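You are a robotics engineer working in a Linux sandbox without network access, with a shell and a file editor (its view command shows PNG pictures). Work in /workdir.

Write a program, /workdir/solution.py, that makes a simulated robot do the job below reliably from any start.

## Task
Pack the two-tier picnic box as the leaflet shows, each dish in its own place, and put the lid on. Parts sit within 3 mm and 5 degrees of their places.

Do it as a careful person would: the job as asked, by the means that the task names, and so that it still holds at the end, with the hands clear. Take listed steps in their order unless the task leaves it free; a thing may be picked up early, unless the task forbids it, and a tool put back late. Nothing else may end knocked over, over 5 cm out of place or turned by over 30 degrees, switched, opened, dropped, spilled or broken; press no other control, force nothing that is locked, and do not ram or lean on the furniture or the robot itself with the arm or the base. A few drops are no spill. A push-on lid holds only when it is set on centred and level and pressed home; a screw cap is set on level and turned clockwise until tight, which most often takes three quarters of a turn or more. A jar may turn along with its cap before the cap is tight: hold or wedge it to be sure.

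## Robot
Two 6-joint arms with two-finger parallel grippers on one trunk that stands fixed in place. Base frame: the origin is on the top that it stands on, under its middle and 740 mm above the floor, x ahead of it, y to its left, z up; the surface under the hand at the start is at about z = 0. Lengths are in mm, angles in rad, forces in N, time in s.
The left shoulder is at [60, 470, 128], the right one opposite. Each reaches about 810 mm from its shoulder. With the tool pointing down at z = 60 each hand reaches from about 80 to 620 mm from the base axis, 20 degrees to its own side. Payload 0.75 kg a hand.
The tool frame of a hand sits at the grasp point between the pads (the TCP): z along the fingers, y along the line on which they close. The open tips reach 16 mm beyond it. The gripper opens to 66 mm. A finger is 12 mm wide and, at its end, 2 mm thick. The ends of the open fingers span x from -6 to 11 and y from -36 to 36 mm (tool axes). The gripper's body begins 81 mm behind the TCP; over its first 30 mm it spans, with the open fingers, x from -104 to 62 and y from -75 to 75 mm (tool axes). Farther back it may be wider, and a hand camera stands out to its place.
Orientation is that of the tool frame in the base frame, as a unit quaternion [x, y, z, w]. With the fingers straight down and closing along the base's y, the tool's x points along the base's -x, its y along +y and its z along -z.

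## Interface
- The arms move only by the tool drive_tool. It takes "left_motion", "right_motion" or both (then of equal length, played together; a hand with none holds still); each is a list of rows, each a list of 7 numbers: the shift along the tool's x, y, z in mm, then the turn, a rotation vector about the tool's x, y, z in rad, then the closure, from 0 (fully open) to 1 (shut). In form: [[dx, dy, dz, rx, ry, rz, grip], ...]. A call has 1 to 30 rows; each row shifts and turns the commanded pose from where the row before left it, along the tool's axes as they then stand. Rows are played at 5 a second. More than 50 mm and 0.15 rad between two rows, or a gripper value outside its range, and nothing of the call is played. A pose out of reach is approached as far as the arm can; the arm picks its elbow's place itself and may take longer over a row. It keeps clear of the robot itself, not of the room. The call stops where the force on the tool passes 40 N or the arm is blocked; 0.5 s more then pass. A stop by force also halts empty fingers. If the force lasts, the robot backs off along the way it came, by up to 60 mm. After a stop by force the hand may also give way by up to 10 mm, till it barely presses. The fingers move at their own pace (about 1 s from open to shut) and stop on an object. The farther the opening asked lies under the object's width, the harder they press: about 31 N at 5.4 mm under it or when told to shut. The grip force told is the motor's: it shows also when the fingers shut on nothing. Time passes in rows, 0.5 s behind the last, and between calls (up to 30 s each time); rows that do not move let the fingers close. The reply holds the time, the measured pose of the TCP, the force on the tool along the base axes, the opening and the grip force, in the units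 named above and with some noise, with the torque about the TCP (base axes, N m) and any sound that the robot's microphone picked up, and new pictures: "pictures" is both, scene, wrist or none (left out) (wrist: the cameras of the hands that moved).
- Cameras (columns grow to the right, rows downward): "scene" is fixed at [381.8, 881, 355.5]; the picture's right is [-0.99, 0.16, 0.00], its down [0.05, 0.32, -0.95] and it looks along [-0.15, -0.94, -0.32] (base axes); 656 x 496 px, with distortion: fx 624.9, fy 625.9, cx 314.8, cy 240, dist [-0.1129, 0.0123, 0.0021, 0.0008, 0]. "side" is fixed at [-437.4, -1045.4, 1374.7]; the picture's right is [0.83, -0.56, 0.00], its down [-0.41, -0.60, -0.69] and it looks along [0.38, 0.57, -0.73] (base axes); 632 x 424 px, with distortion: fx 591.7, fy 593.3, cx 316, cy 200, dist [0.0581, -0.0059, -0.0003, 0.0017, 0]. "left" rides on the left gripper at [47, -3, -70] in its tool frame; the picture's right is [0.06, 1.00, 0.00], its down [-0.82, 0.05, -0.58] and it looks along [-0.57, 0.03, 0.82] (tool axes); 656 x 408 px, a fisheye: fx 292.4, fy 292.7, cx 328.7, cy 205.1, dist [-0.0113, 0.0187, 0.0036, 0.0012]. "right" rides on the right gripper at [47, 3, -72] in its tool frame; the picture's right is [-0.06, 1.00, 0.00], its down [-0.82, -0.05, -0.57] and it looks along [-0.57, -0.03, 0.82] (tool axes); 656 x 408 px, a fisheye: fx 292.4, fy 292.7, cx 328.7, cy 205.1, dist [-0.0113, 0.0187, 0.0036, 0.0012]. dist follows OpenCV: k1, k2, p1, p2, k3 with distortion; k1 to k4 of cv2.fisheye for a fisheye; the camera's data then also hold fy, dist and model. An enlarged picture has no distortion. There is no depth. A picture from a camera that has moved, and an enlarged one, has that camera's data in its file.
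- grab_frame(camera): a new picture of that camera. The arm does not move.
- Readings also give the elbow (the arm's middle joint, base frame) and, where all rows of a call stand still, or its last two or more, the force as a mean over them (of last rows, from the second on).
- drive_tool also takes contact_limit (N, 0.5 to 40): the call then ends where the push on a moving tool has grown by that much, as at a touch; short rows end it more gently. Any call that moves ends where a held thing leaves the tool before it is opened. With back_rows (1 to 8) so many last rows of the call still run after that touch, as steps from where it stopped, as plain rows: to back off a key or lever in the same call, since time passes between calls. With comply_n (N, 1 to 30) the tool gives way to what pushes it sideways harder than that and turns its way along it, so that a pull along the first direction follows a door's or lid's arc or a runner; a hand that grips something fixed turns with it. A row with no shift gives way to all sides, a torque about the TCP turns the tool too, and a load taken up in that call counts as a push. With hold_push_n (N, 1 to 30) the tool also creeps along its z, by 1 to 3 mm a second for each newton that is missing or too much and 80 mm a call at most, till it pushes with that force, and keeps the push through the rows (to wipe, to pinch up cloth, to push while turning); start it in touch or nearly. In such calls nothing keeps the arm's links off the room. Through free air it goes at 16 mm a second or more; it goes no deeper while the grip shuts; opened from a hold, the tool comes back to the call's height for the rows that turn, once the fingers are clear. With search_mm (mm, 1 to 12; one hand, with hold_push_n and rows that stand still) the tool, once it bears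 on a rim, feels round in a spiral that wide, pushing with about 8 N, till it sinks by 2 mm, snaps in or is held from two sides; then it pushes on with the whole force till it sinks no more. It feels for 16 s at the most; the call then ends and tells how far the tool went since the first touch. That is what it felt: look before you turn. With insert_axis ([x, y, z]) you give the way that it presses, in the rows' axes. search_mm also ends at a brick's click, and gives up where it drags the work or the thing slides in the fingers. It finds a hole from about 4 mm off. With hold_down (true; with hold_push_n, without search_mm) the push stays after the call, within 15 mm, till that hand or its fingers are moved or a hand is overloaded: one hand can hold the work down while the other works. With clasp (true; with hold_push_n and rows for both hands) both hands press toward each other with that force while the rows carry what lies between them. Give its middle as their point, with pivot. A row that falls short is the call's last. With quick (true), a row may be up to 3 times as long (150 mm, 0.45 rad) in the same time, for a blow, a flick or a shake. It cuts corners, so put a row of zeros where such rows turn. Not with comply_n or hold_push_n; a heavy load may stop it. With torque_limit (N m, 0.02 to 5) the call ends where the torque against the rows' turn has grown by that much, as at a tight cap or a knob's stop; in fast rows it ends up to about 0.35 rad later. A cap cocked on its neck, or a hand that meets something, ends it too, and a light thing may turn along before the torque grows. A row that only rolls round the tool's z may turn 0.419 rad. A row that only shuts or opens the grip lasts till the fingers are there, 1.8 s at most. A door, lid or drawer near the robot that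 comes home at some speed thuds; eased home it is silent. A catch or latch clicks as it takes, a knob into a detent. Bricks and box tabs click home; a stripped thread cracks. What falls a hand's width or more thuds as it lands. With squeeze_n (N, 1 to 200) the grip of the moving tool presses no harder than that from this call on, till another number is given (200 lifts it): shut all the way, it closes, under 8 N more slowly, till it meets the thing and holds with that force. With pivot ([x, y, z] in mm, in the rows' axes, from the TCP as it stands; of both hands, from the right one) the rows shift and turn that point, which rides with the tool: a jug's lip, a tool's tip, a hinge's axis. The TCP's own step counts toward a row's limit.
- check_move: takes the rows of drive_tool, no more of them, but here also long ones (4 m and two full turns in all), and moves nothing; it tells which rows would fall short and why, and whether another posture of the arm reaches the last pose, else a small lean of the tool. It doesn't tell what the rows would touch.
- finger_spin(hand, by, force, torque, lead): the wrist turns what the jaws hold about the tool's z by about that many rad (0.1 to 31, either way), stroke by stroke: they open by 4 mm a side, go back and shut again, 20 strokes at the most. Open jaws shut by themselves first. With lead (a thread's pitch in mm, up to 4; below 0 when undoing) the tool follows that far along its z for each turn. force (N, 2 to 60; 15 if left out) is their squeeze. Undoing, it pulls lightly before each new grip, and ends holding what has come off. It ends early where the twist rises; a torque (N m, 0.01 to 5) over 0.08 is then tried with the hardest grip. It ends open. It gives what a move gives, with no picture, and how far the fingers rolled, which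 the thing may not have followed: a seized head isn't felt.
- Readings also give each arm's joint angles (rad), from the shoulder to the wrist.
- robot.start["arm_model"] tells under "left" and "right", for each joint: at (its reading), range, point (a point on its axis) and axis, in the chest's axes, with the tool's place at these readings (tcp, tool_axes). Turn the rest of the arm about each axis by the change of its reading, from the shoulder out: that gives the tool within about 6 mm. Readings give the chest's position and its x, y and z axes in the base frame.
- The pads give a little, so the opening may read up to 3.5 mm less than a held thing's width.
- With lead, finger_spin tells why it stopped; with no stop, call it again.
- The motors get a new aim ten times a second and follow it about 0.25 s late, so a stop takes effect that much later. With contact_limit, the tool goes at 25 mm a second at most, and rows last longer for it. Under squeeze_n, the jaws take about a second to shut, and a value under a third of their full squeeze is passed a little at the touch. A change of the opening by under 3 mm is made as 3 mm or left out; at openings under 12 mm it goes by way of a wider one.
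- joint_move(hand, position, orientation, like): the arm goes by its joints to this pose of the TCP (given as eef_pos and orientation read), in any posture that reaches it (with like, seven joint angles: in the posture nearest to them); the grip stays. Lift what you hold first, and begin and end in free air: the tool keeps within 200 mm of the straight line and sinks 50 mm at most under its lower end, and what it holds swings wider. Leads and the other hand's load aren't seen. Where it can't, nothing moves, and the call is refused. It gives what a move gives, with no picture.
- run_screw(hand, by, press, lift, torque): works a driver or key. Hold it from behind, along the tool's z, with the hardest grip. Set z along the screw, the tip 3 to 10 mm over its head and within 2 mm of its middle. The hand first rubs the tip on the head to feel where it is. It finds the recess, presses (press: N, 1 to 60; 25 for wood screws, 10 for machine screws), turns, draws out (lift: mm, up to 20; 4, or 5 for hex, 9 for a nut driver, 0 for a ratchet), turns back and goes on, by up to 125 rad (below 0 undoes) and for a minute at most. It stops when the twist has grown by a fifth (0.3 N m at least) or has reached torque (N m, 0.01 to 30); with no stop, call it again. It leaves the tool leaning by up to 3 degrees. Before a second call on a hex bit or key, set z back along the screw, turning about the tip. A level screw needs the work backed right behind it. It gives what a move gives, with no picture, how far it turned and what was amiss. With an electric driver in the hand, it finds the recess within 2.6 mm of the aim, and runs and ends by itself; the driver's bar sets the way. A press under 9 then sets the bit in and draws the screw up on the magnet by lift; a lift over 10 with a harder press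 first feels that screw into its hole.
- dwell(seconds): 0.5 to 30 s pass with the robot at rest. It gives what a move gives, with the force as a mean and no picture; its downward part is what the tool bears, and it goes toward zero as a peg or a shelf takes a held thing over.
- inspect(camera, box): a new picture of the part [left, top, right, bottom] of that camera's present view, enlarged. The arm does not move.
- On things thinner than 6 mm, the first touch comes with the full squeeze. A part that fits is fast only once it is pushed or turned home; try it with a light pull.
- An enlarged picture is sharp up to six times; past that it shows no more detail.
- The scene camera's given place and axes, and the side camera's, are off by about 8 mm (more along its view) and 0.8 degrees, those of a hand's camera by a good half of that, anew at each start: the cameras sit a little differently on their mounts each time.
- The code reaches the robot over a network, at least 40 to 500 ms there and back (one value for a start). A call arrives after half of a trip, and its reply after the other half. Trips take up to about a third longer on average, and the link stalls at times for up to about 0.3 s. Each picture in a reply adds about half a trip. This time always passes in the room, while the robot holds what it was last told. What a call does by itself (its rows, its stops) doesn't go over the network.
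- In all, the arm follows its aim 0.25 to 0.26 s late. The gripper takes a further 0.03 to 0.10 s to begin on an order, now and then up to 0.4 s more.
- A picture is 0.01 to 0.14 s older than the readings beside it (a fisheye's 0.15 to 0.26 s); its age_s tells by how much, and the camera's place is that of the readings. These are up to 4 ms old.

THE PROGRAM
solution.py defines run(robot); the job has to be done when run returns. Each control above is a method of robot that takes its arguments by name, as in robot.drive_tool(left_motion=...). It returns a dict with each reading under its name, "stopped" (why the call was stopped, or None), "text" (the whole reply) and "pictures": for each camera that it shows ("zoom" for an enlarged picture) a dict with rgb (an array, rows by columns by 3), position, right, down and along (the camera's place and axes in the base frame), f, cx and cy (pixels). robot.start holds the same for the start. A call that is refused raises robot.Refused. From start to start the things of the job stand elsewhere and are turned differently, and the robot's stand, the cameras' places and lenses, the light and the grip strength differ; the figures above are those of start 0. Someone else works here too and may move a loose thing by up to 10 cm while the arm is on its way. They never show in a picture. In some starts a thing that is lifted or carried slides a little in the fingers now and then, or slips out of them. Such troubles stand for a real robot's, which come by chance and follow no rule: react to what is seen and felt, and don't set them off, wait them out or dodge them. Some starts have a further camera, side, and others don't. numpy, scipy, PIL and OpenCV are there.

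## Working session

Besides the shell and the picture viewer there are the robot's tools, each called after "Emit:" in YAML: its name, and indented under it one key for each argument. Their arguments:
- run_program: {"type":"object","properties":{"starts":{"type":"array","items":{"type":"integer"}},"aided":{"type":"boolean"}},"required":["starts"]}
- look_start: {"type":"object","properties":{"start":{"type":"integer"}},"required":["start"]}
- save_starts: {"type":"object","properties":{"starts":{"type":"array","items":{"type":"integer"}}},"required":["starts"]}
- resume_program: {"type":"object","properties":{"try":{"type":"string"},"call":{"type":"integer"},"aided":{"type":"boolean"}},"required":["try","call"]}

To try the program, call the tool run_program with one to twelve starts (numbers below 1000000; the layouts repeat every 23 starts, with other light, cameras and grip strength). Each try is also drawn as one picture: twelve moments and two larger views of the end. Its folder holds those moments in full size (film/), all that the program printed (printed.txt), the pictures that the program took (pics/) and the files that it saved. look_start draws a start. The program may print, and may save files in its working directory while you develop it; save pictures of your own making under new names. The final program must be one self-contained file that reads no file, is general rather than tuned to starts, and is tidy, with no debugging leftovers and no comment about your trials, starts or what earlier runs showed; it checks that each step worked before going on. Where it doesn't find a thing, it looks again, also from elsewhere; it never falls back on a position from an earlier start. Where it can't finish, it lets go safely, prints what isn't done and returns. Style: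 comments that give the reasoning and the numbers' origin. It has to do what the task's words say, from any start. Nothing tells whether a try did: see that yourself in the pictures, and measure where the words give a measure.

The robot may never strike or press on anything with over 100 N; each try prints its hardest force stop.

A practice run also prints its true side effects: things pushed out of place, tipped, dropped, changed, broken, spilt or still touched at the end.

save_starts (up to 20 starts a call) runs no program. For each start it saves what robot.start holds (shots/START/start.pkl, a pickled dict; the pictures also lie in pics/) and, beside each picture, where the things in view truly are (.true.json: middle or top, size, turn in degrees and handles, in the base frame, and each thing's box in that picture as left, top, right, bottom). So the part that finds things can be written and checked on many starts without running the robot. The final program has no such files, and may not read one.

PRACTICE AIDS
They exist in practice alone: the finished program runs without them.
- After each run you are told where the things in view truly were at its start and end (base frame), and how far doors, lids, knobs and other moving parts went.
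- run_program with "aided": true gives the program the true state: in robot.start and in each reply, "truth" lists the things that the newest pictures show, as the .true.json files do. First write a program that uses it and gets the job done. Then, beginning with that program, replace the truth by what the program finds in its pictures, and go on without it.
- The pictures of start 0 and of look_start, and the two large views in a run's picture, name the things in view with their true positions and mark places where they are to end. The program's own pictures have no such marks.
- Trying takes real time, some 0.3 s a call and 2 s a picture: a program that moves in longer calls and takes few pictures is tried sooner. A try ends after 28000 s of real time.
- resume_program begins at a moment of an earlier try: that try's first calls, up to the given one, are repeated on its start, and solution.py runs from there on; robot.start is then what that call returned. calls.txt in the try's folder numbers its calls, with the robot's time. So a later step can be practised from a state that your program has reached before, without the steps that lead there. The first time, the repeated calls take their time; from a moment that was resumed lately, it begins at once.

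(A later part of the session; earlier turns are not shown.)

```bash
cd /workdir && cat src/50_things.py
```

```text
# ---------------------------------------------------------------------------
# Colour cues
# ---------------------------------------------------------------------------

def ramp(value, low, high):
    return np.clip((value - low) / (high - low), 0, 1)


def hue(r, g, b):
    """In degrees: red is 0, yellow 60 and green 120."""
    return np.degrees(np.arctan2(np.sqrt(3) * (g - b), 2 * r - g - b))


def saturation(r, g, b):
    high = np.maximum(np.maximum(r, g), b)
    return (high - np.minimum(np.minimum(r, g), b)) / (high + 8)


def shade(least_hue, most_hue, least_saturation):
    """A cue that is 1 on these hues and falls to 0 within 8 degrees, or as the colour pales."""
    def cue(r, g, b):
        h = hue(r, g, b)
        return (ramp(h, least_hue - 8, least_hue) * ramp(h, most_hue + 8, most_hue)
                * ramp(saturation(r, g, b), least_saturation / 2, least_saturation))
    return cue


def redness(r, g, b):
    return r - (g + b) / 2


def greenness(r, g, b):
    return g - (r + b) / 2


def goldness(r, g, b):
    return g - b


def yellowness(r, g, b):
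    return (r + g) / 2 - b


def brightness(r, g, b):
    return (r + g) / 2


def darkness(r, g, b):
    return -g


def blackness(r, g, b):
    return -r


is_orange, is_gold = shade(19, 34, 0.35), shade(40, 62, 0.12)
is_bean_green, is_green = shade(85, 105, 0.45), shade(85, 135, 0.18)


def is_red(r, g, b):
    return shade(-8, 8, 0.2)(r, g, b) * ramp(r - g, 12, 30)


def is_maroon(r, g, b):
    return shade(-15, 5, 0.28)(r, g, b) * ramp(saturation(r, g, b), 0.72, 0.6) * ramp(r, 200, 165)


def is_pale(r, g, b):
    return ramp(r, 140, 180) * ramp(np.abs(r - g), 35, 20)


# ---------------------------------------------------------------------------
# The things. Each has its origin in the middle of its underside and its length
# along x. Sizes were measured in enlarged pictures.
# ---------------------------------------------------------------------------

INNER = (186.0, 146.0)
OUTER = (196.0, 156.0)
FOOT = 6    # how deep the red tier and the lid sink into the tier below


class Kind:
    """What the program knows of a kind of thing.

    body lists upright columns that enclose it: x, y, half length, half width,
    a radius by which that rectangle is grown, and the height.
    """
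    yaws = [0.0]        # turns under which it is sought
    least_score = 0.3   # of its pattern
    least_share = 0.7   # of its edge points in view that have to be found
    least_count = 15
    # How it is held: the turns that leave it the same, the width between the
    # pads, the squeeze, the tips' depths under its top, and the tool's leans.
    turns = np.array([0, 180]) * DEG
    spots = [(0, 0)]
    squeeze = 200       # no limit
    level = 0           # the height at which it waits
    number = 1
    play = (4, 4, 4, 0.04, 0.04, 0.02)      # how far it may have shifted in the fingers
    is_round = is_cover = False

    def accepts(self, found):
        return found.share >= self.least_share and found.count >= self.least_count

    def locate(self, view, guess):
        """Its fit in a close view in which it should stand at about the guess, or None."""
        fits = [fit([view], self.edges, self.like(T, guess), ON_A_LEVEL)
                for T in search(view, self, guess[2, 3], guess[:2, 3], 20)]
        fits = [found for found in fits if self.accepts(found)]
        # Reflections can spoil its pattern; then nearly all its edges have to tell.
        found = fit([view], self.edges, guess, ON_A_LEVEL)
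        if found.share > 0.8 and self.accepts(found):
            fits.append(found)
        return max(fits, key=lambda found: found.count, default=None)

    def like(self, T, other):
        """Its pose T, turned by one of its symmetries to be most like the other pose."""
        return min((T @ spin(turn) for turn in self.turns), key=lambda S: abs(wrap(yaw_of(S) - yaw_of(other))))

    def angle_between(self, T, other):
        """The angle between two of its poses, apart from what its symmetry allows."""
        error = twist(inv(other) @ self.like(T, other))[3:]
        return np.linalg.norm(error[:2] if self.is_round else error)

    def highest_corner(self, T, goal):
        """How far it stands above its goal at most, when at T."""
        return apply(inv(goal) @ T, self.corners()[::2])[:, 2].max()

    def corners(self):
        """The corners of a block that encloses it; every second one is on its underside."""
        body = np.array(self.body, float)
        half = np.max(np.abs(body[:, :2]) + body[:, 2:4] + body[:, 4:5], 0)
        return np.array([(x, y, z) for x in (-half[0], half[0]) for y in (-half[1], half[1])
                         for z in (0, body[:, 5].max())])


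class Dish(Kind):
    turns = np.arange(-180, 180, 7.5) * DEG
    is_round = True
    leans = np.arange(-10, 31, 5) * DEG
    squeeze = 4         # well under the 7 N that dent soft food
    # One picture cannot tell a squeezed dish's height from its place along the pads.
    # Its weight draws it down, so that is the way in which it is taken to slide.
    play = (1e-3, 1, 4, 0.01, 0.03, 0.003)
    squash = (1, 1, 1)  # its size between the pads over its own size

    def held_edges(self, eye):
        edges = self.edges(eye)
        for each in edges:
            each.points *= self.squash
        return edges


class Spot(Kind):
    """Where the shut fingers touch something."""
    turns, width = Dish.turns, 0


class Tier(Kind):
    radius = 126
    yaws = np.arange(-180, 0, 4) * DEG
    least_share = 0.8
    width, depths, leans = 5, [34], [0]
    spots = [(0, -75.5), (0, 75.5)]     # the middles of the long walls
    is_cover = True

    def __init__(self, name, floor, top, red_inside):
        self.name, self.floor, self.top, self.red_inside = name, floor, top, red_inside
        self.body = [wall for side in (-1, 1)
                     for wall in ((side * 95.5, 0, 2.5, 78, 0, top), (0, side * 75.5, 98, 2.5, 0, top))]

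    def hide_in(self, view, T):
        """Mark what those of its walls cover that the camera sees from outside."""
        eye = apply(inv(T), view.pose[:3, 3])
        for x, y, half_x, half_y, _, top in self.body:
            if eye[0] * x + eye[1] * y > x * x + y * y:
                # Piece by piece, since a whole wall bends too much in the fisheye.
                piece = np.array([half if half < 5 else half / 4 for half in (half_x, half_y)])
                for u, v in (x, y) + np.linspace(-1, 1, 4)[:, None] * ((half_x, half_y) - piece):
                    view.cover(apply(T @ shift(u, v), list(product(*np.outer(piece, (-1, 1)), (0, top)))), 2)

    def pattern(self, mean):
        if self.red_inside:
            return mean(is_red, frame(INNER, -4)) - mean(is_red, frame(INNER, 3))
        return mean(is_red, frame(INNER, 2.5)) - mean(is_red, frame(INNER, -5))

    def edges(self, eye):
        # The rim's inner edge always parts red from black. A black outside is lost in reflections.
        if self.red_inside:
            return [rectangle(*INNER, self.top, redness, 12)]
        # At a grazing angle a lacquered wall mirrors the table, so the eye counts as nearer to the middle.
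        return ([rectangle(*np.subtract(INNER, 0.6), self.top, redness, 12, -1)]
                + slab(eye * (0.88, 0.88, 1), (*np.subtract(OUTER, 0.3), self.top - FOOT), FOOT, redness, 12))


class Cup(Dish):
    top, radius = 34, 26
    least_score, least_share, least_count = 0.12, 0.65, 26
    body = [(0, 0, 0, 0, radius, top)]
    width, depths, squash = 52, [10, 13, 16], (1, 0.97, 1)

    def __init__(self, name, filling, cue, fill=(24.3, 26)):
        self.name, self.filling, self.cue = name, filling, cue
        self.fill = fill    # the radius and the height of the filling's edge

    def pattern(self, mean):
        if self.filling is is_pale:     # as pale as the table may be, so the green cup has to tell
            return mean(is_pale, ring(0, 20)) * np.sqrt(mean(is_green, ring(23, 27)))
        return mean(self.filling, ring(0, 22)) * (1 - mean(self.filling, ring(27, 34))) ** 2

    def edges(self, eye):
        """The filling's outline: its own edge, or the rim where that hides it."""
        edges = circle(*self.fill, self.cue, 10)
        at_rim = edges.points + (eye - edges.points) * (self.top - self.fill[1]) / (eye[2] - self.fill[1])
        hidden = np.hypot(at_rim[:, 0], at_rim[:, 1]) > 25.6
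        edges.points[hidden] = circle(25.6, self.top, None, None).points[hidden]
        return [edges]


class Roll(Dish):
    name, top, radius = "sushi roll", 28, 18
    least_score, least_share = 0.06, 0.4
    body = [(0, 0, 0, 0, radius, top)]
    width, depths, squash = 36, [8, 11, 14], (1.04, 0.9, 1.04)
    level, number = 4, 4    # they wait on the tray

    def pattern(self, mean):
        rice = mean(brightness, ring(11, 15))
        white = ramp(rice, 110, 160) * ramp(mean(saturation, ring(11, 15)), 0.25, 0.15)
        filling = (ramp(mean(yellowness, ring(0, 8)) - mean(yellowness, ring(11, 15)), 0, 40)
                   * ramp(mean(is_green, ring(0, 9)), 0, 0.06))
        # From above, the thin nori is nearly lost in the glare of rice and tray, so it counts little.
        return white * filling * ramp(1 - mean(brightness, ring(16.5, 19)) / rice, -0.15, 0.3)

    def edges(self, eye):
        return [circle(16.7, self.top, brightness, 10)]


def outline_of(profile, eye):
    """The two corners of a convex profile at which it turns away from the eye, in the profile's plane."""
    sight, to_middle = profile - eye, profile.mean(0) - eye
    angle = np.arctan2(to_middle[0] * sight[:, 1] - to_middle[1] * sight[:, 0], sight @ to_middle)
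    return profile[[angle.argmin(), angle.argmax()]]


class Barrel(Dish):
    name, top, radius = "rice barrel", 31, 26
    yaws = np.arange(-90, 90, 7.5) * DEG
    least_score, least_share = 0.15, 0.5
    body = [(0, 0, 18, 8, 8, top)]
    width, depths, turns = 32, [14, 17], Kind.turns
    level, number, is_round = 4, 3, False
    band = 9        # half the width of the strip of nori
    axis = 16.5     # the height of that strip's middle

    def __init__(self):
        # The cross-section is a square with well-rounded corners.
        angle = np.linspace(0, 2 * np.pi, 240, endpoint=False)
        out = np.stack([np.cos(angle), np.sin(angle)], 1)
        self.profile = out / np.linalg.norm(out, 3.55, axis=1, keepdims=True) * (16.8, 16) + (0, self.axis)

    def pattern(self, mean):
        nori = np.max([mean(brightness, patch(0, v, 7, 4)) for v in (-9, 0, 9)], 0)
        rice = np.min([mean(brightness, patch(u, v, 3.5, 4)) for u in (-17, 17) for v in (-6, 6)], 0)
        coloured = mean(saturation, patch(0, 0, 20, 9, (5, 3)))
        return ramp(1 - nori / rice, 0, 0.8) * ramp(coloured, 0.3, 0.2) * ramp(rice, 110, 160)

    def band_edges(self, eye, every=2):
        profile = self.profile[::every]
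        tangent = unit(np.roll(profile, -1, 0) - np.roll(profile, 1, 0))
        outward = tangent[:, ::-1] * (1, -1)
        facing = np.sum(unit(eye[1:] - profile) * outward, 1) > 0.3
        # The nori is 0.8 mm thick, so on the eye's side it meets the rice that much lower.
        rims = {side: profile - 0.8 * outward * (side * eye[0] > self.band) for side in (-1, 1)}
        return [Edges(np.insert(rim[facing], 0, side * self.band, 1), np.insert(tangent[facing], 0, 0, 1),
                      (side, 0, 0), brightness, 2 * every) for side, rim in rims.items()]

    def edges(self, eye):
        edges = self.band_edges(eye, 6)
        # The nori's outline shows on the white tray, that of the rice on the black floor.
        for y, z in outline_of(self.profile, eye[1:]):
            out = np.array([0, y, z - self.axis])
            edges.append(line((-8, y, z), (8, y, z), out, brightness, 12, 2))
            rice = np.array([0, y, z]) - unit(out)
            edges += [line(rice + (side * 11.5, 0, 0), rice + (side * 15.5, 0, 0), -out, brightness, 25, 2)
                      for side in (-1, 1)]
        return edges

    def end_grasp(self, lean):
        """The tool's pose, in the barrel's frame, that holds it by its ends, 8 mm behind the tips."""
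        return shift(z=self.axis) @ hand(np.pi / 2, lean) @ shift(-PAD_X, 0, -8)


class Divider(Kind):
    top, thickness = 38, 4
    yaws = np.arange(-180, 0, 2) * DEG
    least_score, least_share = 0.25, 0.6
    width, depths, leans = thickness, [15], np.array([0, 10, 20]) * DEG
    level = 6               # in the rack
    play = (4, 1, 3, 0.01, 0.05, 0.01)
    # The first is beside the notch, and clear of the divider that crosses there.
    # The others, like the leans, are for when the robot's mast is in the way.
    spots = [(-24, 0), (-46, 0), (-68, 0)]

    def __init__(self, name, length, colour, cue, notch):
        self.name, self.length, self.colour, self.cue = name, length, colour, cue
        self.notch = notch  # 1 if that is in its upper half, -1 if in its lower, 0 if it has none
        self.radius = length / 2
        self.body = [(0, 0, length / 2, self.thickness / 2, 0, self.top)]

    def pattern(self, mean):
        end = self.length / 2
        along = [mean(self.colour, patch(u, 0, half, 0, (8, 1)))
                 for u, half in ((9 - end, 7), (0, end - 20), (end - 9, 7))]
        past = [mean(self.colour, patch(u, 0, 4, 0, (4, 1))) for u in (-end - 7, end + 7)]
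        beside = [mean(self.colour, patch(0, v, end, 0, (16, 1))) for v in (-5, 5)]
        return np.prod(along, 0) * (1 - np.min(past, 0)) * (1 - 0.5 * np.max(past, 0)) * (1 - 0.8 * np.min(beside, 0))

    def edges(self, eye):
        return slab(eye, (self.length, self.thickness, self.top), 0, self.cue, 8)

    def top_edges(self, eye):
        return [line((1 - self.radius, y, self.top), (self.radius - 1, y, self.top), (0, -y, 0), self.cue, 8, 4)
                for y in (-self.thickness / 2, self.thickness / 2)]

    def ends(self, eye):
        return [line((x, -1, self.top), (x, 1, self.top), (-x, 0, 0), self.cue, 15, 0.5)
                for x in (-self.length / 2, self.length / 2)]

    def locate(self, view, guess):
        # The hand sees it end-on. A side that lies in shade has no outline then, but the top shows the better.
        found = max((fit([view], model, guess, (1e-3, 20, 1e-3, 1e-5, 1e-5, 0.3))
                     for model in (self.edges, self.top_edges)), key=lambda found: found.share)
        # Only the far end tells where it stands lengthwise.
        by_end = fit([view], self.ends, found.pose, (20, 1e-3, 1e-3, 1e-5, 1e-5, 1e-5), slack=10)
        if by_end.count >= 3:
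            found.pose = by_end.pose
        return found if self.accepts(found) else None


class Fallen(Divider):
    """A divider that lies on its face. Its frame has toppled with it."""
    width = Divider.top     # it is held by its long edges
    yaws = np.arange(-90, 90, 3) * DEG
    # The rack's rails and a divider that stands match up to half of its outline.
    least_count, least_share, sure_share = 40, 0.5, 0.68

    def __init__(self, divider):
        vars(self).update(vars(divider))

    def pattern(self, mean):
        return (mean(self.colour, patch(0, 0, self.radius - 6, 14, (12, 3)))
                * (1 - mean(self.colour, frame((self.length, self.top), 6))) ** 2)

    def guesses(self, view, height, centre):
        """How it may lie with its middle at about this height: flat, or propped on either edge."""
        return [T @ pose((0, 0, self.top), (roll * DEG, 0, 0)) @ shift(z=-self.top / 2)
                for T in search(view, self, height - self.top, centre, 200) for roll in (90, 55, 125)]

    def locate(self, view, guess):
        found = fit([view], self.edges, guess, (4, 2, 4, 0.02, 0.03, 0.02), slack=4)
        return found if self.accepts(found) else None

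    def right_way_up(self, view, T, stood):
        """The pose T or its reverse, whichever has the notch where it shows.

        If it has none, its upper edge is the one that fell farther from where it stood.
        """
        def notch_shows(T):
            rows = [np.insert(patch(x, self.top / 2 + 10 * self.notch, 1, 5), 1, 0, 1) for x in (-7, 0, 7)]
            left, middle, right = (view.colour_at(apply(T, row)) for row in rows)
            return np.linalg.norm(middle - (left + right) / 2)

        note("    notch", [round(notch_shows(S), 1) for S in (T, T @ pose((0, 0, self.top), (0, np.pi, 0)))])  #D
        return max(T, T @ pose((0, 0, self.top), (0, np.pi, 0)),
                   key=notch_shows if self.notch else lambda T: -apart(T, stood))

    def edge_grasp(self, side, end, heading):
        """The tool's pose that holds it near this end, coming from this side, with the tips not quite through."""
        return (pose((end * (self.radius - 18), 0, self.top / 2), (-side * np.pi / 2, 0, 0)) @ hand(heading)
                @ shift(-PAD_X, 0, 1.5 - FINGER_SECTIONS[0, 0]))


class Lid(Kind):
    name, top, radius = "lid", 18, 126
    yaws = np.arange(-180, 0, 3) * DEG
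    least_score, least_share = 0.13, 0.6
    body = [(0, 0, 98, 78, 0, top), (0, 0, 22, 5, 0, 42)]
    width, depths, leans = 10, [-5], np.arange(0, 21, 5) * DEG     # held by its handle, down to 5 mm over the plate
    is_cover = True
    flowers = [(-51, 31.2), (51, -31.2)]

    def pattern(self, mean):
        score = 1
        for centre in self.flowers:
            petals = mean(brightness, ring(8, 17, centre))
            score = (score * np.sqrt(ramp(1 - mean(brightness, ring(24, 30, centre)) / petals, 0, 0.6))
                     * np.sqrt(ramp(mean(redness, ring(0, 5, centre)) - mean(redness, ring(8, 17, centre)), 0, 60)))
        return score * ramp(mean(saturation, frame(OUTER, -10)), 0.3, 0.2)

    def edges(self, eye):
        edges = slab(eye, (*OUTER, self.top - FOOT), FOOT, blackness, 10)
        for centre, first in zip(self.flowers, (0, 180)):
            petals = [arc(8.6, self.top, centre + 12 * np.array([np.cos(angle), np.sin(angle)]),
                          angle + np.linspace(-70, 70, 7) * DEG) for angle in (first + 72 * np.arange(5)) * DEG]
            edges += [Edges(*np.concatenate(petals, 1), yellowness, 15),
                      circle(5.3, self.top, darkness, 10, centre=centre, count=16)]
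        return edges


BLACK, RED = Tier("black tier", 5, 52, True), Tier("red tier", 11, 58, False)
LONG_GOLD = Divider("long gold divider", 185, is_gold, goldness, 1)
SHORT_GOLD = Divider("short gold divider", 145, is_gold, goldness, -1)
GREEN = Divider("green divider", 185, is_green, greenness, 0)
POTATO = Cup("potato salad cup", is_pale, lambda r, g, b: r - 0.8 * g)
CARROT = Cup("carrot salad cup", is_orange, lambda r, g, b: r - b)
BLACK_BEAN = Cup("black bean cup", is_maroon, darkness, (25.2, 29.6))
GREEN_BEAN = Cup("green bean cup", is_bean_green, lambda r, g, b: g - r)
ROLL, BARREL, LID, SPOT = Roll(), Barrel(), Lid(), Spot()
```

```bash
cd /workdir && cat dev/end047.txt; ls dev/end*; cat > dev/bias.py <<'EOF'
import sys,numpy as np
np.set_printoptions(precision=1,suppress=True,linewidth=200)
PL=[(-37.5,47.5),(-37.5,-47.5),(37.5,47.5),(37.5,-47.5)],[(-37.5,-58),(-37.5,0),(-37.5,58),(37.5,-66),(37.5,-22),(37.5,22),(37.5,66)]
def err(p,c,yaw,pl):
    a=np.radians(yaw+90);R=np.array([[np.cos(a),-np.sin(a)],[np.sin(a),np.cos(a)]]);return p-c-np.array(pl)@R.T
O=[];A=[]
for f_ in sys.argv[1:]:
  for l in open(f_):
    if not l.strip(): continue
    f=[np.array([float('nan' if x=='n' else x) for x in s.split()]) for s in l.split('|')]
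    s,red,lid,lg,sg,gr,cups,bar,rol=f;black=(lg[:2]+sg)/2;top=np.r_[bar,rol].reshape(-1,2);cups=cups.reshape(-1,2);rc=(red[:2]+gr)/2
    O.append(np.r_[err(cups,black,lg[2],PL[0]),err(top,rc,red[2],PL[1])])
    A.append(np.r_[err(cups,np.array([340,0]),-90,PL[0]),err(top,np.array([340,0]),-90,PL[1])])
O=np.array(O);A=np.array(A)
for i,p in enumerate(PL[0]+PL[1]):
    print(p,'own mean',np.nanmean(O[:,i],0),'sd',np.nanstd(O[:,i],0),'| table mean',np.nanmean(A[:,i],0),'sd',np.nanstd(A[:,i],0),'| own r',np.sort(np.hypot(*O[:,i].T))[::-1][:4])
EOF
python3 dev/bias.py dev/end047.txt; python3 dev/t64.py 045
```

```text
77|339 0 -90|340 0|339 0 -90|339 0|340 0|302 49 302 -46 376 48 375 -47|n n 303 0 302 59|376 -67 378 -23 377 23 379 67
78|340 2 -90|341 1|339 2 -90|339 1|340 2|301 50 303 -45 378 50 377 -46|302 -57 302 2 301 60|376 -63 377 -21 378 23 378 68
79|340 1 -90|340 1|340 0 -90|340 1|340 1|304 49 304 -46 377 49 376 -46|302 -59 301 1 304 58|378 -64 377 -21 378 23 378 67
80|340 1 -90|340 0|339 1 -90|339 1|340 1|303 49 302 -45 378 49 378 -47|300 -57 302 1 302 59|375 -65 377 -21 378 23 378 68
81|340 0 -90|341 0|340 1 -90|340 1|340 1|303 48 304 -47 379 49 378 -48|301 -58 304 0 302 58|377 -67 377 -22 377 22 377 67
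82|339 2 -90|340 2|339 2 -90|339 2|339 2|303 50 301 -44 377 51 378 -46|301 -56 301 2 301 60|375 -65 377 -21 376 24 377 67
83|339 1 -90|339 1|339 1 -90|339 1|340 1|302 50 301 -46 379 50 377 -47|302 -57 302 1 302 60|377 -66 377 -21 376 24 377 68
84|340 1 -90|340 1|339 1 -90|339 1|340 2|302 48 302 -46 377 48 377 -46|300 -58 301 2 303 60|376 -65 377 -22 379 23 379 67
85|341 1 -90|341 1|340 1 -90|340 1|340 2|302 49 304 -47 379 49 378 -47|302 -57 302 2 303 60|378 -65 378 -21 378 23 378 68
86|339 0 -90|340 0|340 1 -90|340 1|339 0|303 47 303 -48 378 48 376 -48|n n 301 0 301 58|376 -67 376 -23 377 22 377 66
87|339 -1 -91|340 -1|339 0 -90|339 0|339 -1|303 47 301 -48 378 46 n n|300 -59 302 0 301 58|376 -66 377 -24 378 22 379 65
88|340 2 -90|340 3|340 2 -90|340 2|340 2|303 50 303 -46 378 50 377 -45|302 -55 301 3 301 61|375 -64 377 -20 378 25 377 68
dev/end047.txt
(-37.5, 47.5) own mean [0.7 0.3] sd [0.7 0.9] | table mean [0.1 1.3] sd [0.8 1.1] | own r [1.8 1.6 1.6 1.6]
(-37.5, -47.5) own mean [0.6 0.3] sd [0.8 1. ] | table mean [0.  1.3] sd [1.1 1.1] | own r [1.8 1.8 1.6 1.6]
(37.5, 47.5) own mean [0.9 0.4] sd [0.9 0.8] | table mean [0.3 1.4] sd [0.9 1.3] | own r [2.9 2.1 1.8 1.6]
(37.5, -47.5) own mean [ 0.  -0.2] sd [1.1 0.8] | table mean [-0.5  0.9] sd [1.  0.9] | own r [nan 2.1 1.8 1.6]
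(-37.5, -58) own mean [-1.  -0.5] sd [0.8 0.8] | table mean [-1.3  0.7] sd [0.9 1.2] | own r [nan nan 2.9 2.5]
(-37.5, 0) own mean [-0.4  0.2] sd [0.9 0.4] | table mean [-0.7  1.2] sd [0.9 1. ] | own r [1.8 1.6 1.6 1.5]
(-37.5, 58) own mean [-0.4  0.2] sd [0.8 0.6] | table mean [-0.6  1.2] sd [1. 1.] | own r [1.8 1.8 1.6 1.5]
(37.5, -66) own mean [-0.9 -0.2] sd [1.  0.9] | table mean [-1.2  0.7] sd [1.  1.2] | own r [2.5 2.5 1.8 1.8]
(37.5, -22) own mean [-0.1 -0.6] sd [0.6 0.5] | table mean [-0.4  0.3] sd [0.5 1.1] | own r [1.6 1.4 1.1 1.1]
(37.5, 22) own mean [0.3 0.2] sd [0.7 0.8] | table mean [0.  1.1] sd [0.9 0.9] | own r [2.  1.6 1.4 1.1]
(37.5, 66) own mean [0.5 0.3] sd [0.7 0.6] | table mean [0.3 1.2] sd [0.8 0.9] | own r [2.2 1.6 1.5 1.1]
potato sal -47.5 n11 meas [0.  0.9 0.2] true [0.3 1.2] [0.8 0.7] m-t [-0.2 -0.2] [0.4 0.3] eye [ 23. -62. 156.] [4. 6.] maxtrue 2.5
carrot sal  47.5 n11 meas [0.1 0.3 0.2] true [0.2 0.5] [0.7 0.8] m-t [-0.1 -0.1] [0.4 0.3] eye [ -4. -40. 177.] [2. 7.] maxtrue 2.1
black bean -47.5 n11 meas [0.1 0.4 0.1] true [-0.2  0.5] [0.7 0.7] m-t [ 0.3 -0.1] [0.3 0.5] eye [  4. -64. 156.] [3. 5.] maxtrue 2.1
green bean  47.5 n11 meas [-0.   0.4  0.1] true [0.  0.5] [0.6 1.1] m-t [-0. -0.] [0.4 0.4] eye [ 15. -35. 178.] [3. 4.] maxtrue 2.1
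rice barre    58 n11 meas [ 0.5 -0.3 -0.3] true [ 0.7 -0.7] [0.7 0.5] m-t [-0.2  0.4] [0.4 0.3] eye [ -4. -45. 172.] [3. 4.] maxtrue 2.2
rice barre     0 n11 meas [ 0.4 -0.6 -0.4] true [ 0.5 -0.9] [0.5 1. ] m-t [-0.1  0.3] [0.3 0.4] eye [  2. -44. 167.] [1. 5.] maxtrue 2.8
rice barre   -58 n11 meas [-0.2 -0.5 -0.3] true [ 0.1 -0.8] [0.9 0.9] m-t [-0.3  0.3] [0.3 0.3] eye [  2. -44. 171.] [2. 5.] maxtrue 2.5
sushi roll    66 n11 meas [-0.1  0.1  0.2] true [ 0.3 -0.1] [0.9 0.9] m-t [-0.4  0.2] [0.5 0.3] eye [ 45.  -6. 174.] [4. 5.] maxtrue 2.0
sushi roll    22 n11 meas [-0.4  0.1  0.4] true [-0.1  0. ] [0.6 1. ] m-t [-0.3  0.1] [0.4 0.3] eye [-44. -46. 158.] [5. 4.] maxtrue 1.9
sushi roll   -22 n11 meas [-0.3  0.1  0.3] true [-0.2  0.1] [0.7 0.5] m-t [-0.1  0.1] [0.4 0.3] eye [-39. -42. 166.] [4. 5.] maxtrue 1.4
sushi roll   -66 n11 meas [ 0.4 -0.1 -0.1] true [-0.4  0.2] [0.8 0.8] m-t [ 0.8 -0.3] [0.4 0.5] eye [-43.  -2. 177.] [5. 1.] maxtrue 1.8
```

```bash
cd /workdir && cat src/30_arm.py; cat src/70_plan.py
```

```text
# ---------------------------------------------------------------------------
# Arms
# ---------------------------------------------------------------------------

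JOINTS = [0, 1, 3, 4, 5, 6]     # the third of the seven listed joints is rigid
# The two links add up to 606 mm; the robot calls the arm stretched near 602.
REACH = 594.0
WRIST_TO_TCP = 199.7
PICTURE_SIZE = (656, 408)

# A finger is a wedge. Per cross-section, measured in the other hand's pictures:
# z, least x, greatest x and thickness, in the tool's frame.
FINGER_SECTIONS = np.array([(16, -1.5, 9.5, 2), (-36, -22, 21, 25.5), (-47, -28, 29, 28), (-60, -26, 26, 28)])
FINGER = np.array([(x, y, z) for z, *xs, thick in FINGER_SECTIONS for x in xs for y in (0, thick)])
# The fingers' rail and the gripper's body with its cameras, as blocks in the tool's frame.
HAND_BLOCKS = [np.array([(x, y, z) for x in xs for y in (-half, half) for z in zs])
               for xs, half, zs in (((-25, 25), 80, (-70, -110)), ((-115, 62), 25, (-76, -200)))]
NEAR_TCP = np.array([(-15, 0, 10), (15, 0, 10)])
PAD_X = 3.5     # the pads' middle lies this far toward the camera from the TCP


def fingers(opening):
    """The corners of both fingers in the tool's frame."""
    return [(FINGER + (0, opening / 2, 0)) * (1, side, 1) for side in (-1, 1)]


class Arm:
    """One arm: its true pose, and moves that make up for the joints' friction."""

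    def __init__(self, robot, side):
        self.robot, self.side = robot, side
        self.sign = 1 if side == "left" else -1
        model = robot.start["arm_model"][side]
        chest = np.array([0, 0, round(robot.start["chest position"][2])])
        self.zero = np.array(model["at"])[JOINTS]
        self.limits = np.array(model["range"])[JOINTS]
        self.points = np.array(model["point"])[JOINTS] + chest
        self.axes = unit(np.array(model["axis"])[JOINTS])
        self.tool_at_zero = shift(*(model["tcp"] + chest))
        self.tool_at_zero[:3, :3] = Rotation.from_matrix(np.array(model["tool_axes"]).T).as_matrix()
        self.shoulder = self.points[1]
        # What calibration finds: true minus read joint angles, and how the
        # camera truly sits against its stated place.
        self.offsets = np.zeros(6)
        self.mount = np.eye(4)
        self.gains = np.ones(3)
        self.closure = 0.0
        self.held = None                # the pose of what it holds, in the tool's frame
        self.direction = np.zeros(6)    # which way each joint moved last
        self.drift = np.zeros(6)        # the part of its lag that lag() does not foresee
        self.take_in(robot.start)
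        self.command = self.read
        self.last_view = self.view_of(robot.start["pictures"][side])

    # -- kinematics ---------------------------------------------------------

    def forward(self, q):
        """The tool's pose at the joint angles q, and its Jacobian."""
        T, axes, points = np.eye(4), [], []
        for axis, point, angle in zip(self.axes, self.points, q - self.zero):
            axes.append(T[:3, :3] @ axis)
            points.append(apply(T, point))
            joint = pose(turn=axis * angle)
            joint[:3, 3] = point - joint[:3, :3] @ point
            T = T @ joint
        T = T @ self.tool_at_zero
        axes = np.array(axes)
        return T, np.vstack([np.cross(axes, T[:3, 3] - np.array(points)).T, axes.T])

    def inverse(self, T, q):
        """The joint angles nearest to q that give the pose T."""
        for _ in range(40):
            now, jacobian = self.forward(q)
            error = np.r_[T[:3, 3] - now[:3, 3], twist(T @ inv(now))[3:]]
            if np.abs(error[:3]).max() < 0.01 and np.abs(error[3:]).max() < 5e-5:
                return q
            step = np.linalg.solve(jacobian, error)
            q = q + step * min(1, 0.3 / np.abs(step).max())
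        raise Trouble(f"the {self.side} arm cannot reach {T[:3, 3].round()}")

    def stretch(self, T):
        """Shoulder-to-wrist distance with the tool at T."""
        return np.linalg.norm(apply(T, (0, 0, -WRIST_TO_TCP)) - self.shoulder)

    def roll(self, T):
        """About how far the wrist is rolled from its middle with the tool at T."""
        out = apply(T, (0, 0, -WRIST_TO_TCP)) - self.shoulder
        return wrap(np.arctan2(T[1, 1], T[0, 1]) - np.pi / 2 - np.arctan2(out[1], out[0]))

    def joints_for(self, T):
        """The joint angles for the pose T in the arm's usual posture, or None if there are none."""
        if self.stretch(T) > REACH:
            return None
        try:
            q = wrap(self.inverse(T, self.zero))
        except Trouble:
            return None
        return q if np.all((q > self.limits[:, 0] + 0.15) & (q < self.limits[:, 1] - 0.15)) else None

    def within_reach(self, T):
        """T, with the tool tilted toward the shoulder as far as the arm needs to get there."""
        axis = unit(np.cross(T[:3, 3] - self.shoulder, (0, 0, 1)))
        for angle in np.arange(0, 60, 2) * DEG:
            tilted = T.copy()
            tilted[:3, :3] = pose(turn=axis * angle)[:3, :3] @ T[:3, :3]
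            if self.stretch(tilted) < REACH - 2:
                break
        return tilted

    def take_in(self, reply):
        self.reply = reply
        self.read = shift(*reply[self.side + "_eef_pos"])
        self.read[:3, :3] = Rotation.from_quat(reply[self.side + "_orientation"]).as_matrix()
        # The pose is stated more finely than the joint angles are.
        self.q = self.inverse(self.read, np.array(reply[self.side + "_joint angles"])[JOINTS])
        self.width = reply[self.side + "_gripper_width"]

    @property
    def tool(self):
        """Where the tool truly is."""
        return self.forward(self.q + self.offsets)[0]

    def true_camera(self, q, stated, offsets, mount):
        return self.forward(q + offsets)[0] @ inv(self.forward(q)[0]) @ stated @ mount

    # -- moving -------------------------------------------------------------

    def lag(self, q, direction):
        """How far each joint's command lies from where the joint comes to rest.

        Measured on moves through free air: a joint sticks within a band about
        its command, which at the shoulder grows with the arm's lever.
        """
        wrist = apply(self.forward(q)[0], (0, 0, -WRIST_TO_TCP))
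        lever = np.linalg.norm((wrist - self.shoulder)[:2])
        middle = np.array([0, -0.048 * lever, -10, 0, 0, 0])
        band = np.array([2, 0.042 * lever, 7, 2.5, 2.5, 2.5])
        return (middle + direction * band) / 1000

    def ask(self, name, **arguments):
        try:
            return getattr(self.robot, name)(**arguments)
        except self.robot.Refused as refusal:
            raise Trouble(f"{name} was refused: {refusal}") from refusal

    def call(self, name, **arguments):
        self.take_in(self.ask(name, **arguments))
        return self.reply

    def meets_body(self, T):
        """Whether the robot, to keep the hand off its own body, would halt it on its way down to T."""
        command = self.forward(self.joints_for(T) - self.offsets)[0]
        above, beyond = shift(z=80) @ command, shift(x=-4, z=-4) @ command      # with a margin toward the mast
        rows = [[*twist(inv(A) @ B).tolist(), self.closure] for A, B in ((self.command, above), (above, beyond))]
        return "robot's body" in self.ask("check_move", **{self.side + "_motion": rows})["text"]

    def synchronise(self, T):
        """Go to T by the joints: this sets the commanded pose, to which rows add up."""
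        self.call("joint_move", hand=self.side, position=T[:3, 3].tolist(),
                  orientation=Rotation.from_matrix(T[:3, :3]).as_quat().tolist())
        self.command = T

    def play(self, commands, rest=0, **options):
        """Drive through these commanded poses, one row each where the limits allow."""
        rows = []
        for target in commands:
            step = twist(inv(self.command) @ target)
            count = int(max(np.linalg.norm(step[:3]) / 49, np.linalg.norm(step[3:]) / 0.147)) + 1
            start = self.command
            for i in range(count):
                end = between(start, target, (i + 1) / count)
                rows.append([*twist(inv(self.command) @ end).tolist(), self.closure])
                self.command = end
        rows += [[0.0] * 6 + [self.closure]] * rest
        for first in range(0, len(rows), 30):
            reply = self.call("drive_tool", **{self.side + "_motion": rows[first:first + 30]}, **options)
            if reply["stopped"] or "short by" in reply["text"]:
                if "commanded pose is now the measured one" in (reply["stopped"] or ""):
                    self.command = self.read
                else:
                    self.synchronise(self.read)
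                self.direction[:] = 0
                raise Trouble(f"the {self.side} arm was stopped: {reply['stopped'] or 'out of reach'}")

    def move(self, *goals, pace=25.0, rest=1, free=True, start=None, **options):
        """Move the true tool along straight lines through the goals, pace mm a row.

        With free=False the tool may bear on something, so what it falls short
        by is not taken for friction.
        """
        here = self.tool if start is None else start
        path = []
        for goal in goals:
            step = twist(inv(here) @ goal)
            count = int(max(np.linalg.norm(step[:3]), 250 * np.linalg.norm(step[3:])) / pace) + 1
            path += [between(here, goal, (i + 1) / count) for i in range(count)]
            here = goal
        q = self.q if start is None else self.inverse(start, self.q + self.offsets) - self.offsets
        turned_at, direction, commands = q.copy(), self.direction.copy(), []
        for T in path:
            q = self.inverse(T, q + self.offsets) - self.offsets
            if np.any(q < self.limits[:, 0] + 0.05) or np.any(q > self.limits[:, 1] - 0.05):
                raise Trouble(f"a joint of the {self.side} arm would meet its limit")
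            # A joint is sent across its band only for more than about half a millimetre.
            moved = np.abs(q - turned_at) > 0.0012
            direction[moved] = np.sign(q - turned_at)[moved]
            turned_at[moved] = q[moved]
            commands.append(self.forward(q + self.lag(q, direction) + self.drift)[0])
        self.direction = direction
        self.play(commands, rest, **options)
        if free:
            # The aim scatters by about a millimetre, so one move's miss counts only in part.
            self.drift += 0.4 * (self.inverse(self.command, q) - self.q - self.lag(self.q, direction) - self.drift)

    def travel(self, goal, height, pace=40.0):
        """Go up to the height, across, and down to the goal."""
        start, end = (self.within_reach(raised(T, height)) for T in (self.tool, goal))
        postures = [self.joints_for(T) for T in (start, end)]
        if any(q is None for q in postures):
            raise Trouble(f"the {self.side} arm has no way to {goal[:3, 3].round()}")
        # Halfway the hand is turned as the joints would have it, so that the
        # wrist rolls round the side on which it can.
        halfway = self.forward(np.mean(postures, 0))[0]
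        halfway[:3, 3] = (start[:3, 3] + end[:3, 3]) / 2
        # The arm trails its command and would cut the corners without a rest.
        self.move(start, start, self.within_reach(halfway), end, end, goal, pace=pace, rest=2)

    def miss(self, goal, points=NEAR_TCP):
        """How far these points of the tool are off at most, sideways and in height."""
        error = apply(goal, points) - apply(self.tool, points)
        return np.hypot(error[:, 0], error[:, 1]).max(), np.abs(error[:, 2]).max()

    def settle(self, goal, side, height, points=NEAR_TCP):
        """Correct the tool's pose until the readings put it that near to the goal."""
        for _ in range(6):
            if np.all(np.array(self.miss(goal, points)) < (side, height)):
                break
            self.move(goal)
        else: note("      unsettled", np.round(self.miss(goal, points), 1).tolist())  #D

    def grip(self, opening, force=None):
        """Set the fingers to an opening in mm; 0 shuts them with this force."""
        self.closure = float(np.clip(1 - opening / 66, 0, 1))
        self.play([], rest=4, **({} if force is None else {"squeeze_n": force}))

    def holds(self, kind):
        """Whether the fingers, told to shut, rest on something as wide as this thing."""
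        # The pads give by up to 2 mm, and soft food by a quarter of its width.
        return self.closure == 1 and 0.75 * kind.width - 2 < self.width < kind.width + 3

    def still_holds(self, kind):
        self.grip(0)    # if the thing has gone, the fingers now shut
        return self.holds(kind)

    def hide_in(self, view):
        """Mark what this hand covers in the other hand's view."""
        for part in fingers(self.width) + HAND_BLOCKS:
            view.cover(apply(self.tool, part))

    def look(self):
        picture = self.ask("grab_frame", camera=self.side)["pictures"][self.side]
        self.last_view = self.view_of(picture)
        return self.last_view

    def look_closely(self, points):
        """An enlarged picture of the part of the view in which these points lie."""
        # The camera rides with the tool, so the last wide picture tells where they will show.
        pixels = self.last_view.pixels(apply(self.last_view.tool @ inv(self.tool), points))
        low, high = np.maximum(pixels.min(0) - 8, 0), np.minimum(pixels.max(0) + 8, PICTURE_SIZE)
        reply = self.ask("inspect", camera=self.side, box=[int(edge) for edge in (*low, *high)])
        return self.view_of(reply["pictures"]["zoom"])

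    def view_of(self, picture):
        stated = stated_pose(picture)
        view = View(picture, self.true_camera(self.q, stated, self.offsets, self.mount), self.gains)
        view.q, view.stated, view.tool = self.q, stated, self.tool
        for finger in fingers(self.width):
            view.cover(apply(self.tool, finger), 7)
        return view


# ---------------------------------------------------------------------------
# Choosing a grasp
# ---------------------------------------------------------------------------

# The robot's mast and the arms' feet, as columns in the base frame.
FOOT_PLATE = 115    # the radius of the plate on which an arm stands, a finger's breadth over the table
ROBOT_BODY = [(0, 0, 0, 0, 58, 45)] + [
    (60, side * 470, 0, 0, radius, top) for side in (-1, 1) for radius, top in ((FOOT_PLATE, 32), (75, 190))]
# The leaflet stands this far behind the box's middle and leans back by this much.
LEAFLET_BEHIND, LEAFLET_LEAN, LEAFLET_HALF_WIDTH = 150, 25 * DEG, 260


def hand_points(opening):
    """Points that outline the fingers and the gripper's body, in the tool's frame."""
    heights = np.r_[np.arange(16, -30, -2.5), np.arange(-30, -61, -6)]
    low, high, thick = (np.interp(-heights, -FINGER_SECTIONS[:, 0], FINGER_SECTIONS[:, k]) for k in (1, 2, 3))
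    finger = [np.stack([x, side * (opening / 2 + y), heights], 1)
              for side in (-1, 1) for x in (low, (low + high) / 2, high) for y in (0 * thick, thick)]
    rail = [(x, y, -70) for x in (-25, 25) for y in np.linspace(-80, 80, 9)]
    body = [(x, y, z) for y in (-25, 0, 25)
            for x, z in ((45, -200), (50, -155), (62, -110), (62, -70), (-104, -81), (-125, -105), (-125, -155))]
    return np.vstack([*finger, rail, body])


def gaps_to(points, T, body):
    """How far these points are from the columns of a body that stands at T."""
    x, y, z = np.moveaxis(apply(inv(T), points), -1, 0)
    gaps = []
    for cx, cy, half_x, half_y, radius, top in body:
        dx, dy, dz = np.abs(x - cx) - half_x, np.abs(y - cy) - half_y, z - top
        beside = np.hypot(np.maximum(dx, 0), np.maximum(dy, 0)) + np.minimum(np.maximum(dx, dy), 0) - radius
        gaps.append(np.hypot(np.maximum(beside, 0), np.maximum(dz, 0)) + np.minimum(np.maximum(beside, dz), 0))
    return np.min(gaps, 0)


@dataclass
class Site:
    """Where a thing is taken from or put, and what stands round it as (kind, pose)."""
    pose: np.ndarray
    around: list
    lift: float         # how far the thing has to rise there to be clear of all that
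    leaflet_x: float

    def clearances(self, tools, opening):
        """For each pose of the tool, the least gap to anything but the thing itself, and whether it will do.

        All obstacles are upright, so the way straight down to there is no tighter.
        """
        points = np.array([apply(T, hand_points(opening)) for T in tools])
        leaflet = ((self.leaflet_x - points[..., 0]) * np.cos(LEAFLET_LEAN) + points[..., 2] * np.sin(LEAFLET_LEAN)
                   - 10)    # its place is known no better than this
        gaps = [np.maximum(leaflet, np.abs(points[..., 1]) - LEAFLET_HALF_WIDTH),
                gaps_to(points, np.eye(4), ROBOT_BODY)]
        near = [(kind, gaps_to(points, T, kind.body)) for kind, T in self.around
                if apart(T, self.pose) < kind.radius + 200]
        # If need be, a finger wedges in beside a dish and pushes that aside by a centimetre.
        firm = gaps + [gap + 10 * isinstance(kind, Dish) for kind, gap in near]
        return np.min(gaps + [gap for _, gap in near], (0, 2)), np.min(firm, (0, 2)) > -1

    def best_turn(self, arm, kind, grasp, wanted):
        """The cost, the thing's pose and the gap for the best way round to hold it here.

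        wanted is the gap that counts as comfortable.
        """
        poses = [self.pose @ spin(turn) for turn in kind.turns]
        poses = [T for T in poses if abs(arm.roll(T @ grasp)) < 2.6
                 and arm.stretch(shift(z=self.lift) @ T @ grasp) < REACH - 4]
        if not poses:
            return np.inf, None, None
        tools = [T @ grasp for T in poses]
        gaps, will_do = self.clearances(tools, kind.width)
        # A tight gap costs most; then a wrist rolled far, and an arm folded tight or stretched.
        costs = [12 * np.exp(-3 * gap / wanted) + (arm.roll(T) / 1.5) ** 2
                 + (max(260 - arm.stretch(T), 0) / 70) ** 2 + (max(arm.stretch(T) - 560, 0) / 30) ** 2
                 for T, gap in zip(tools, gaps)]
        for i in np.argsort(costs):
            if will_do[i] and arm.joints_for(tools[i]) is not None:
                return costs[i], poses[i], gaps[i]
        return np.inf, None, None


@dataclass
class Plan:
    cost: float
    grasp: np.ndarray       # the tool's pose in the thing's frame
    start: np.ndarray       # the thing's poses, turned so that the grasp suits them
    goal: np.ndarray
    openings: list          # of the fingers there
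    lifts: list             # how far the thing has to rise there to be clear
    is_nudge: bool = False  # a dish that is nearly in its place is not lifted out


def plan_carry(arm, kind, start, goal):
    """The grasp that leaves the fingers most room at both sites."""
    plans = []
    for spot in kind.spots:
        for lean in kind.leans:
            for depth in kind.depths:
                # The pads' middle line meets the spot halfway down the part that they hold.
                tips = shift(spot[0] + np.tan(lean) * abs(depth) / 2, spot[1], kind.top - depth)
                grasp = tips @ hand(0, lean) @ shift(-PAD_X, 0, -FINGER_SECTIONS[0, 0])
                costs, poses, gaps = zip(goal.best_turn(arm, kind, grasp, 6), start.best_turn(arm, kind, grasp, 12))
                if np.isfinite(sum(costs)):
                    # The fingers open by half of the room that they have.
                    openings = [kind.width + np.clip(gap, 4 if gap > -1 else 0, 18) for gap in gaps[::-1]]
                    # An upright, deep grasp near the thing's middle holds it best.
                    cost = sum(costs) + (lean / 0.35) ** 2 + 0.2 * (max(kind.depths) - depth) + 0.04 * abs(spot[0])
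                    plans.append(Plan(cost, grasp, *poses[::-1], openings, [start.lift, goal.lift]))
                    plans[-1].dbg = (spot[0], round(lean / DEG), depth, np.round(gaps, 1))  #D
    for plan in sorted(plans, key=lambda plan: plan.cost):
        if not arm.meets_body(plan.start @ plan.grasp):
            return plan
    raise Trouble(f"the {arm.side} arm has no grasp that takes it to its place")
```

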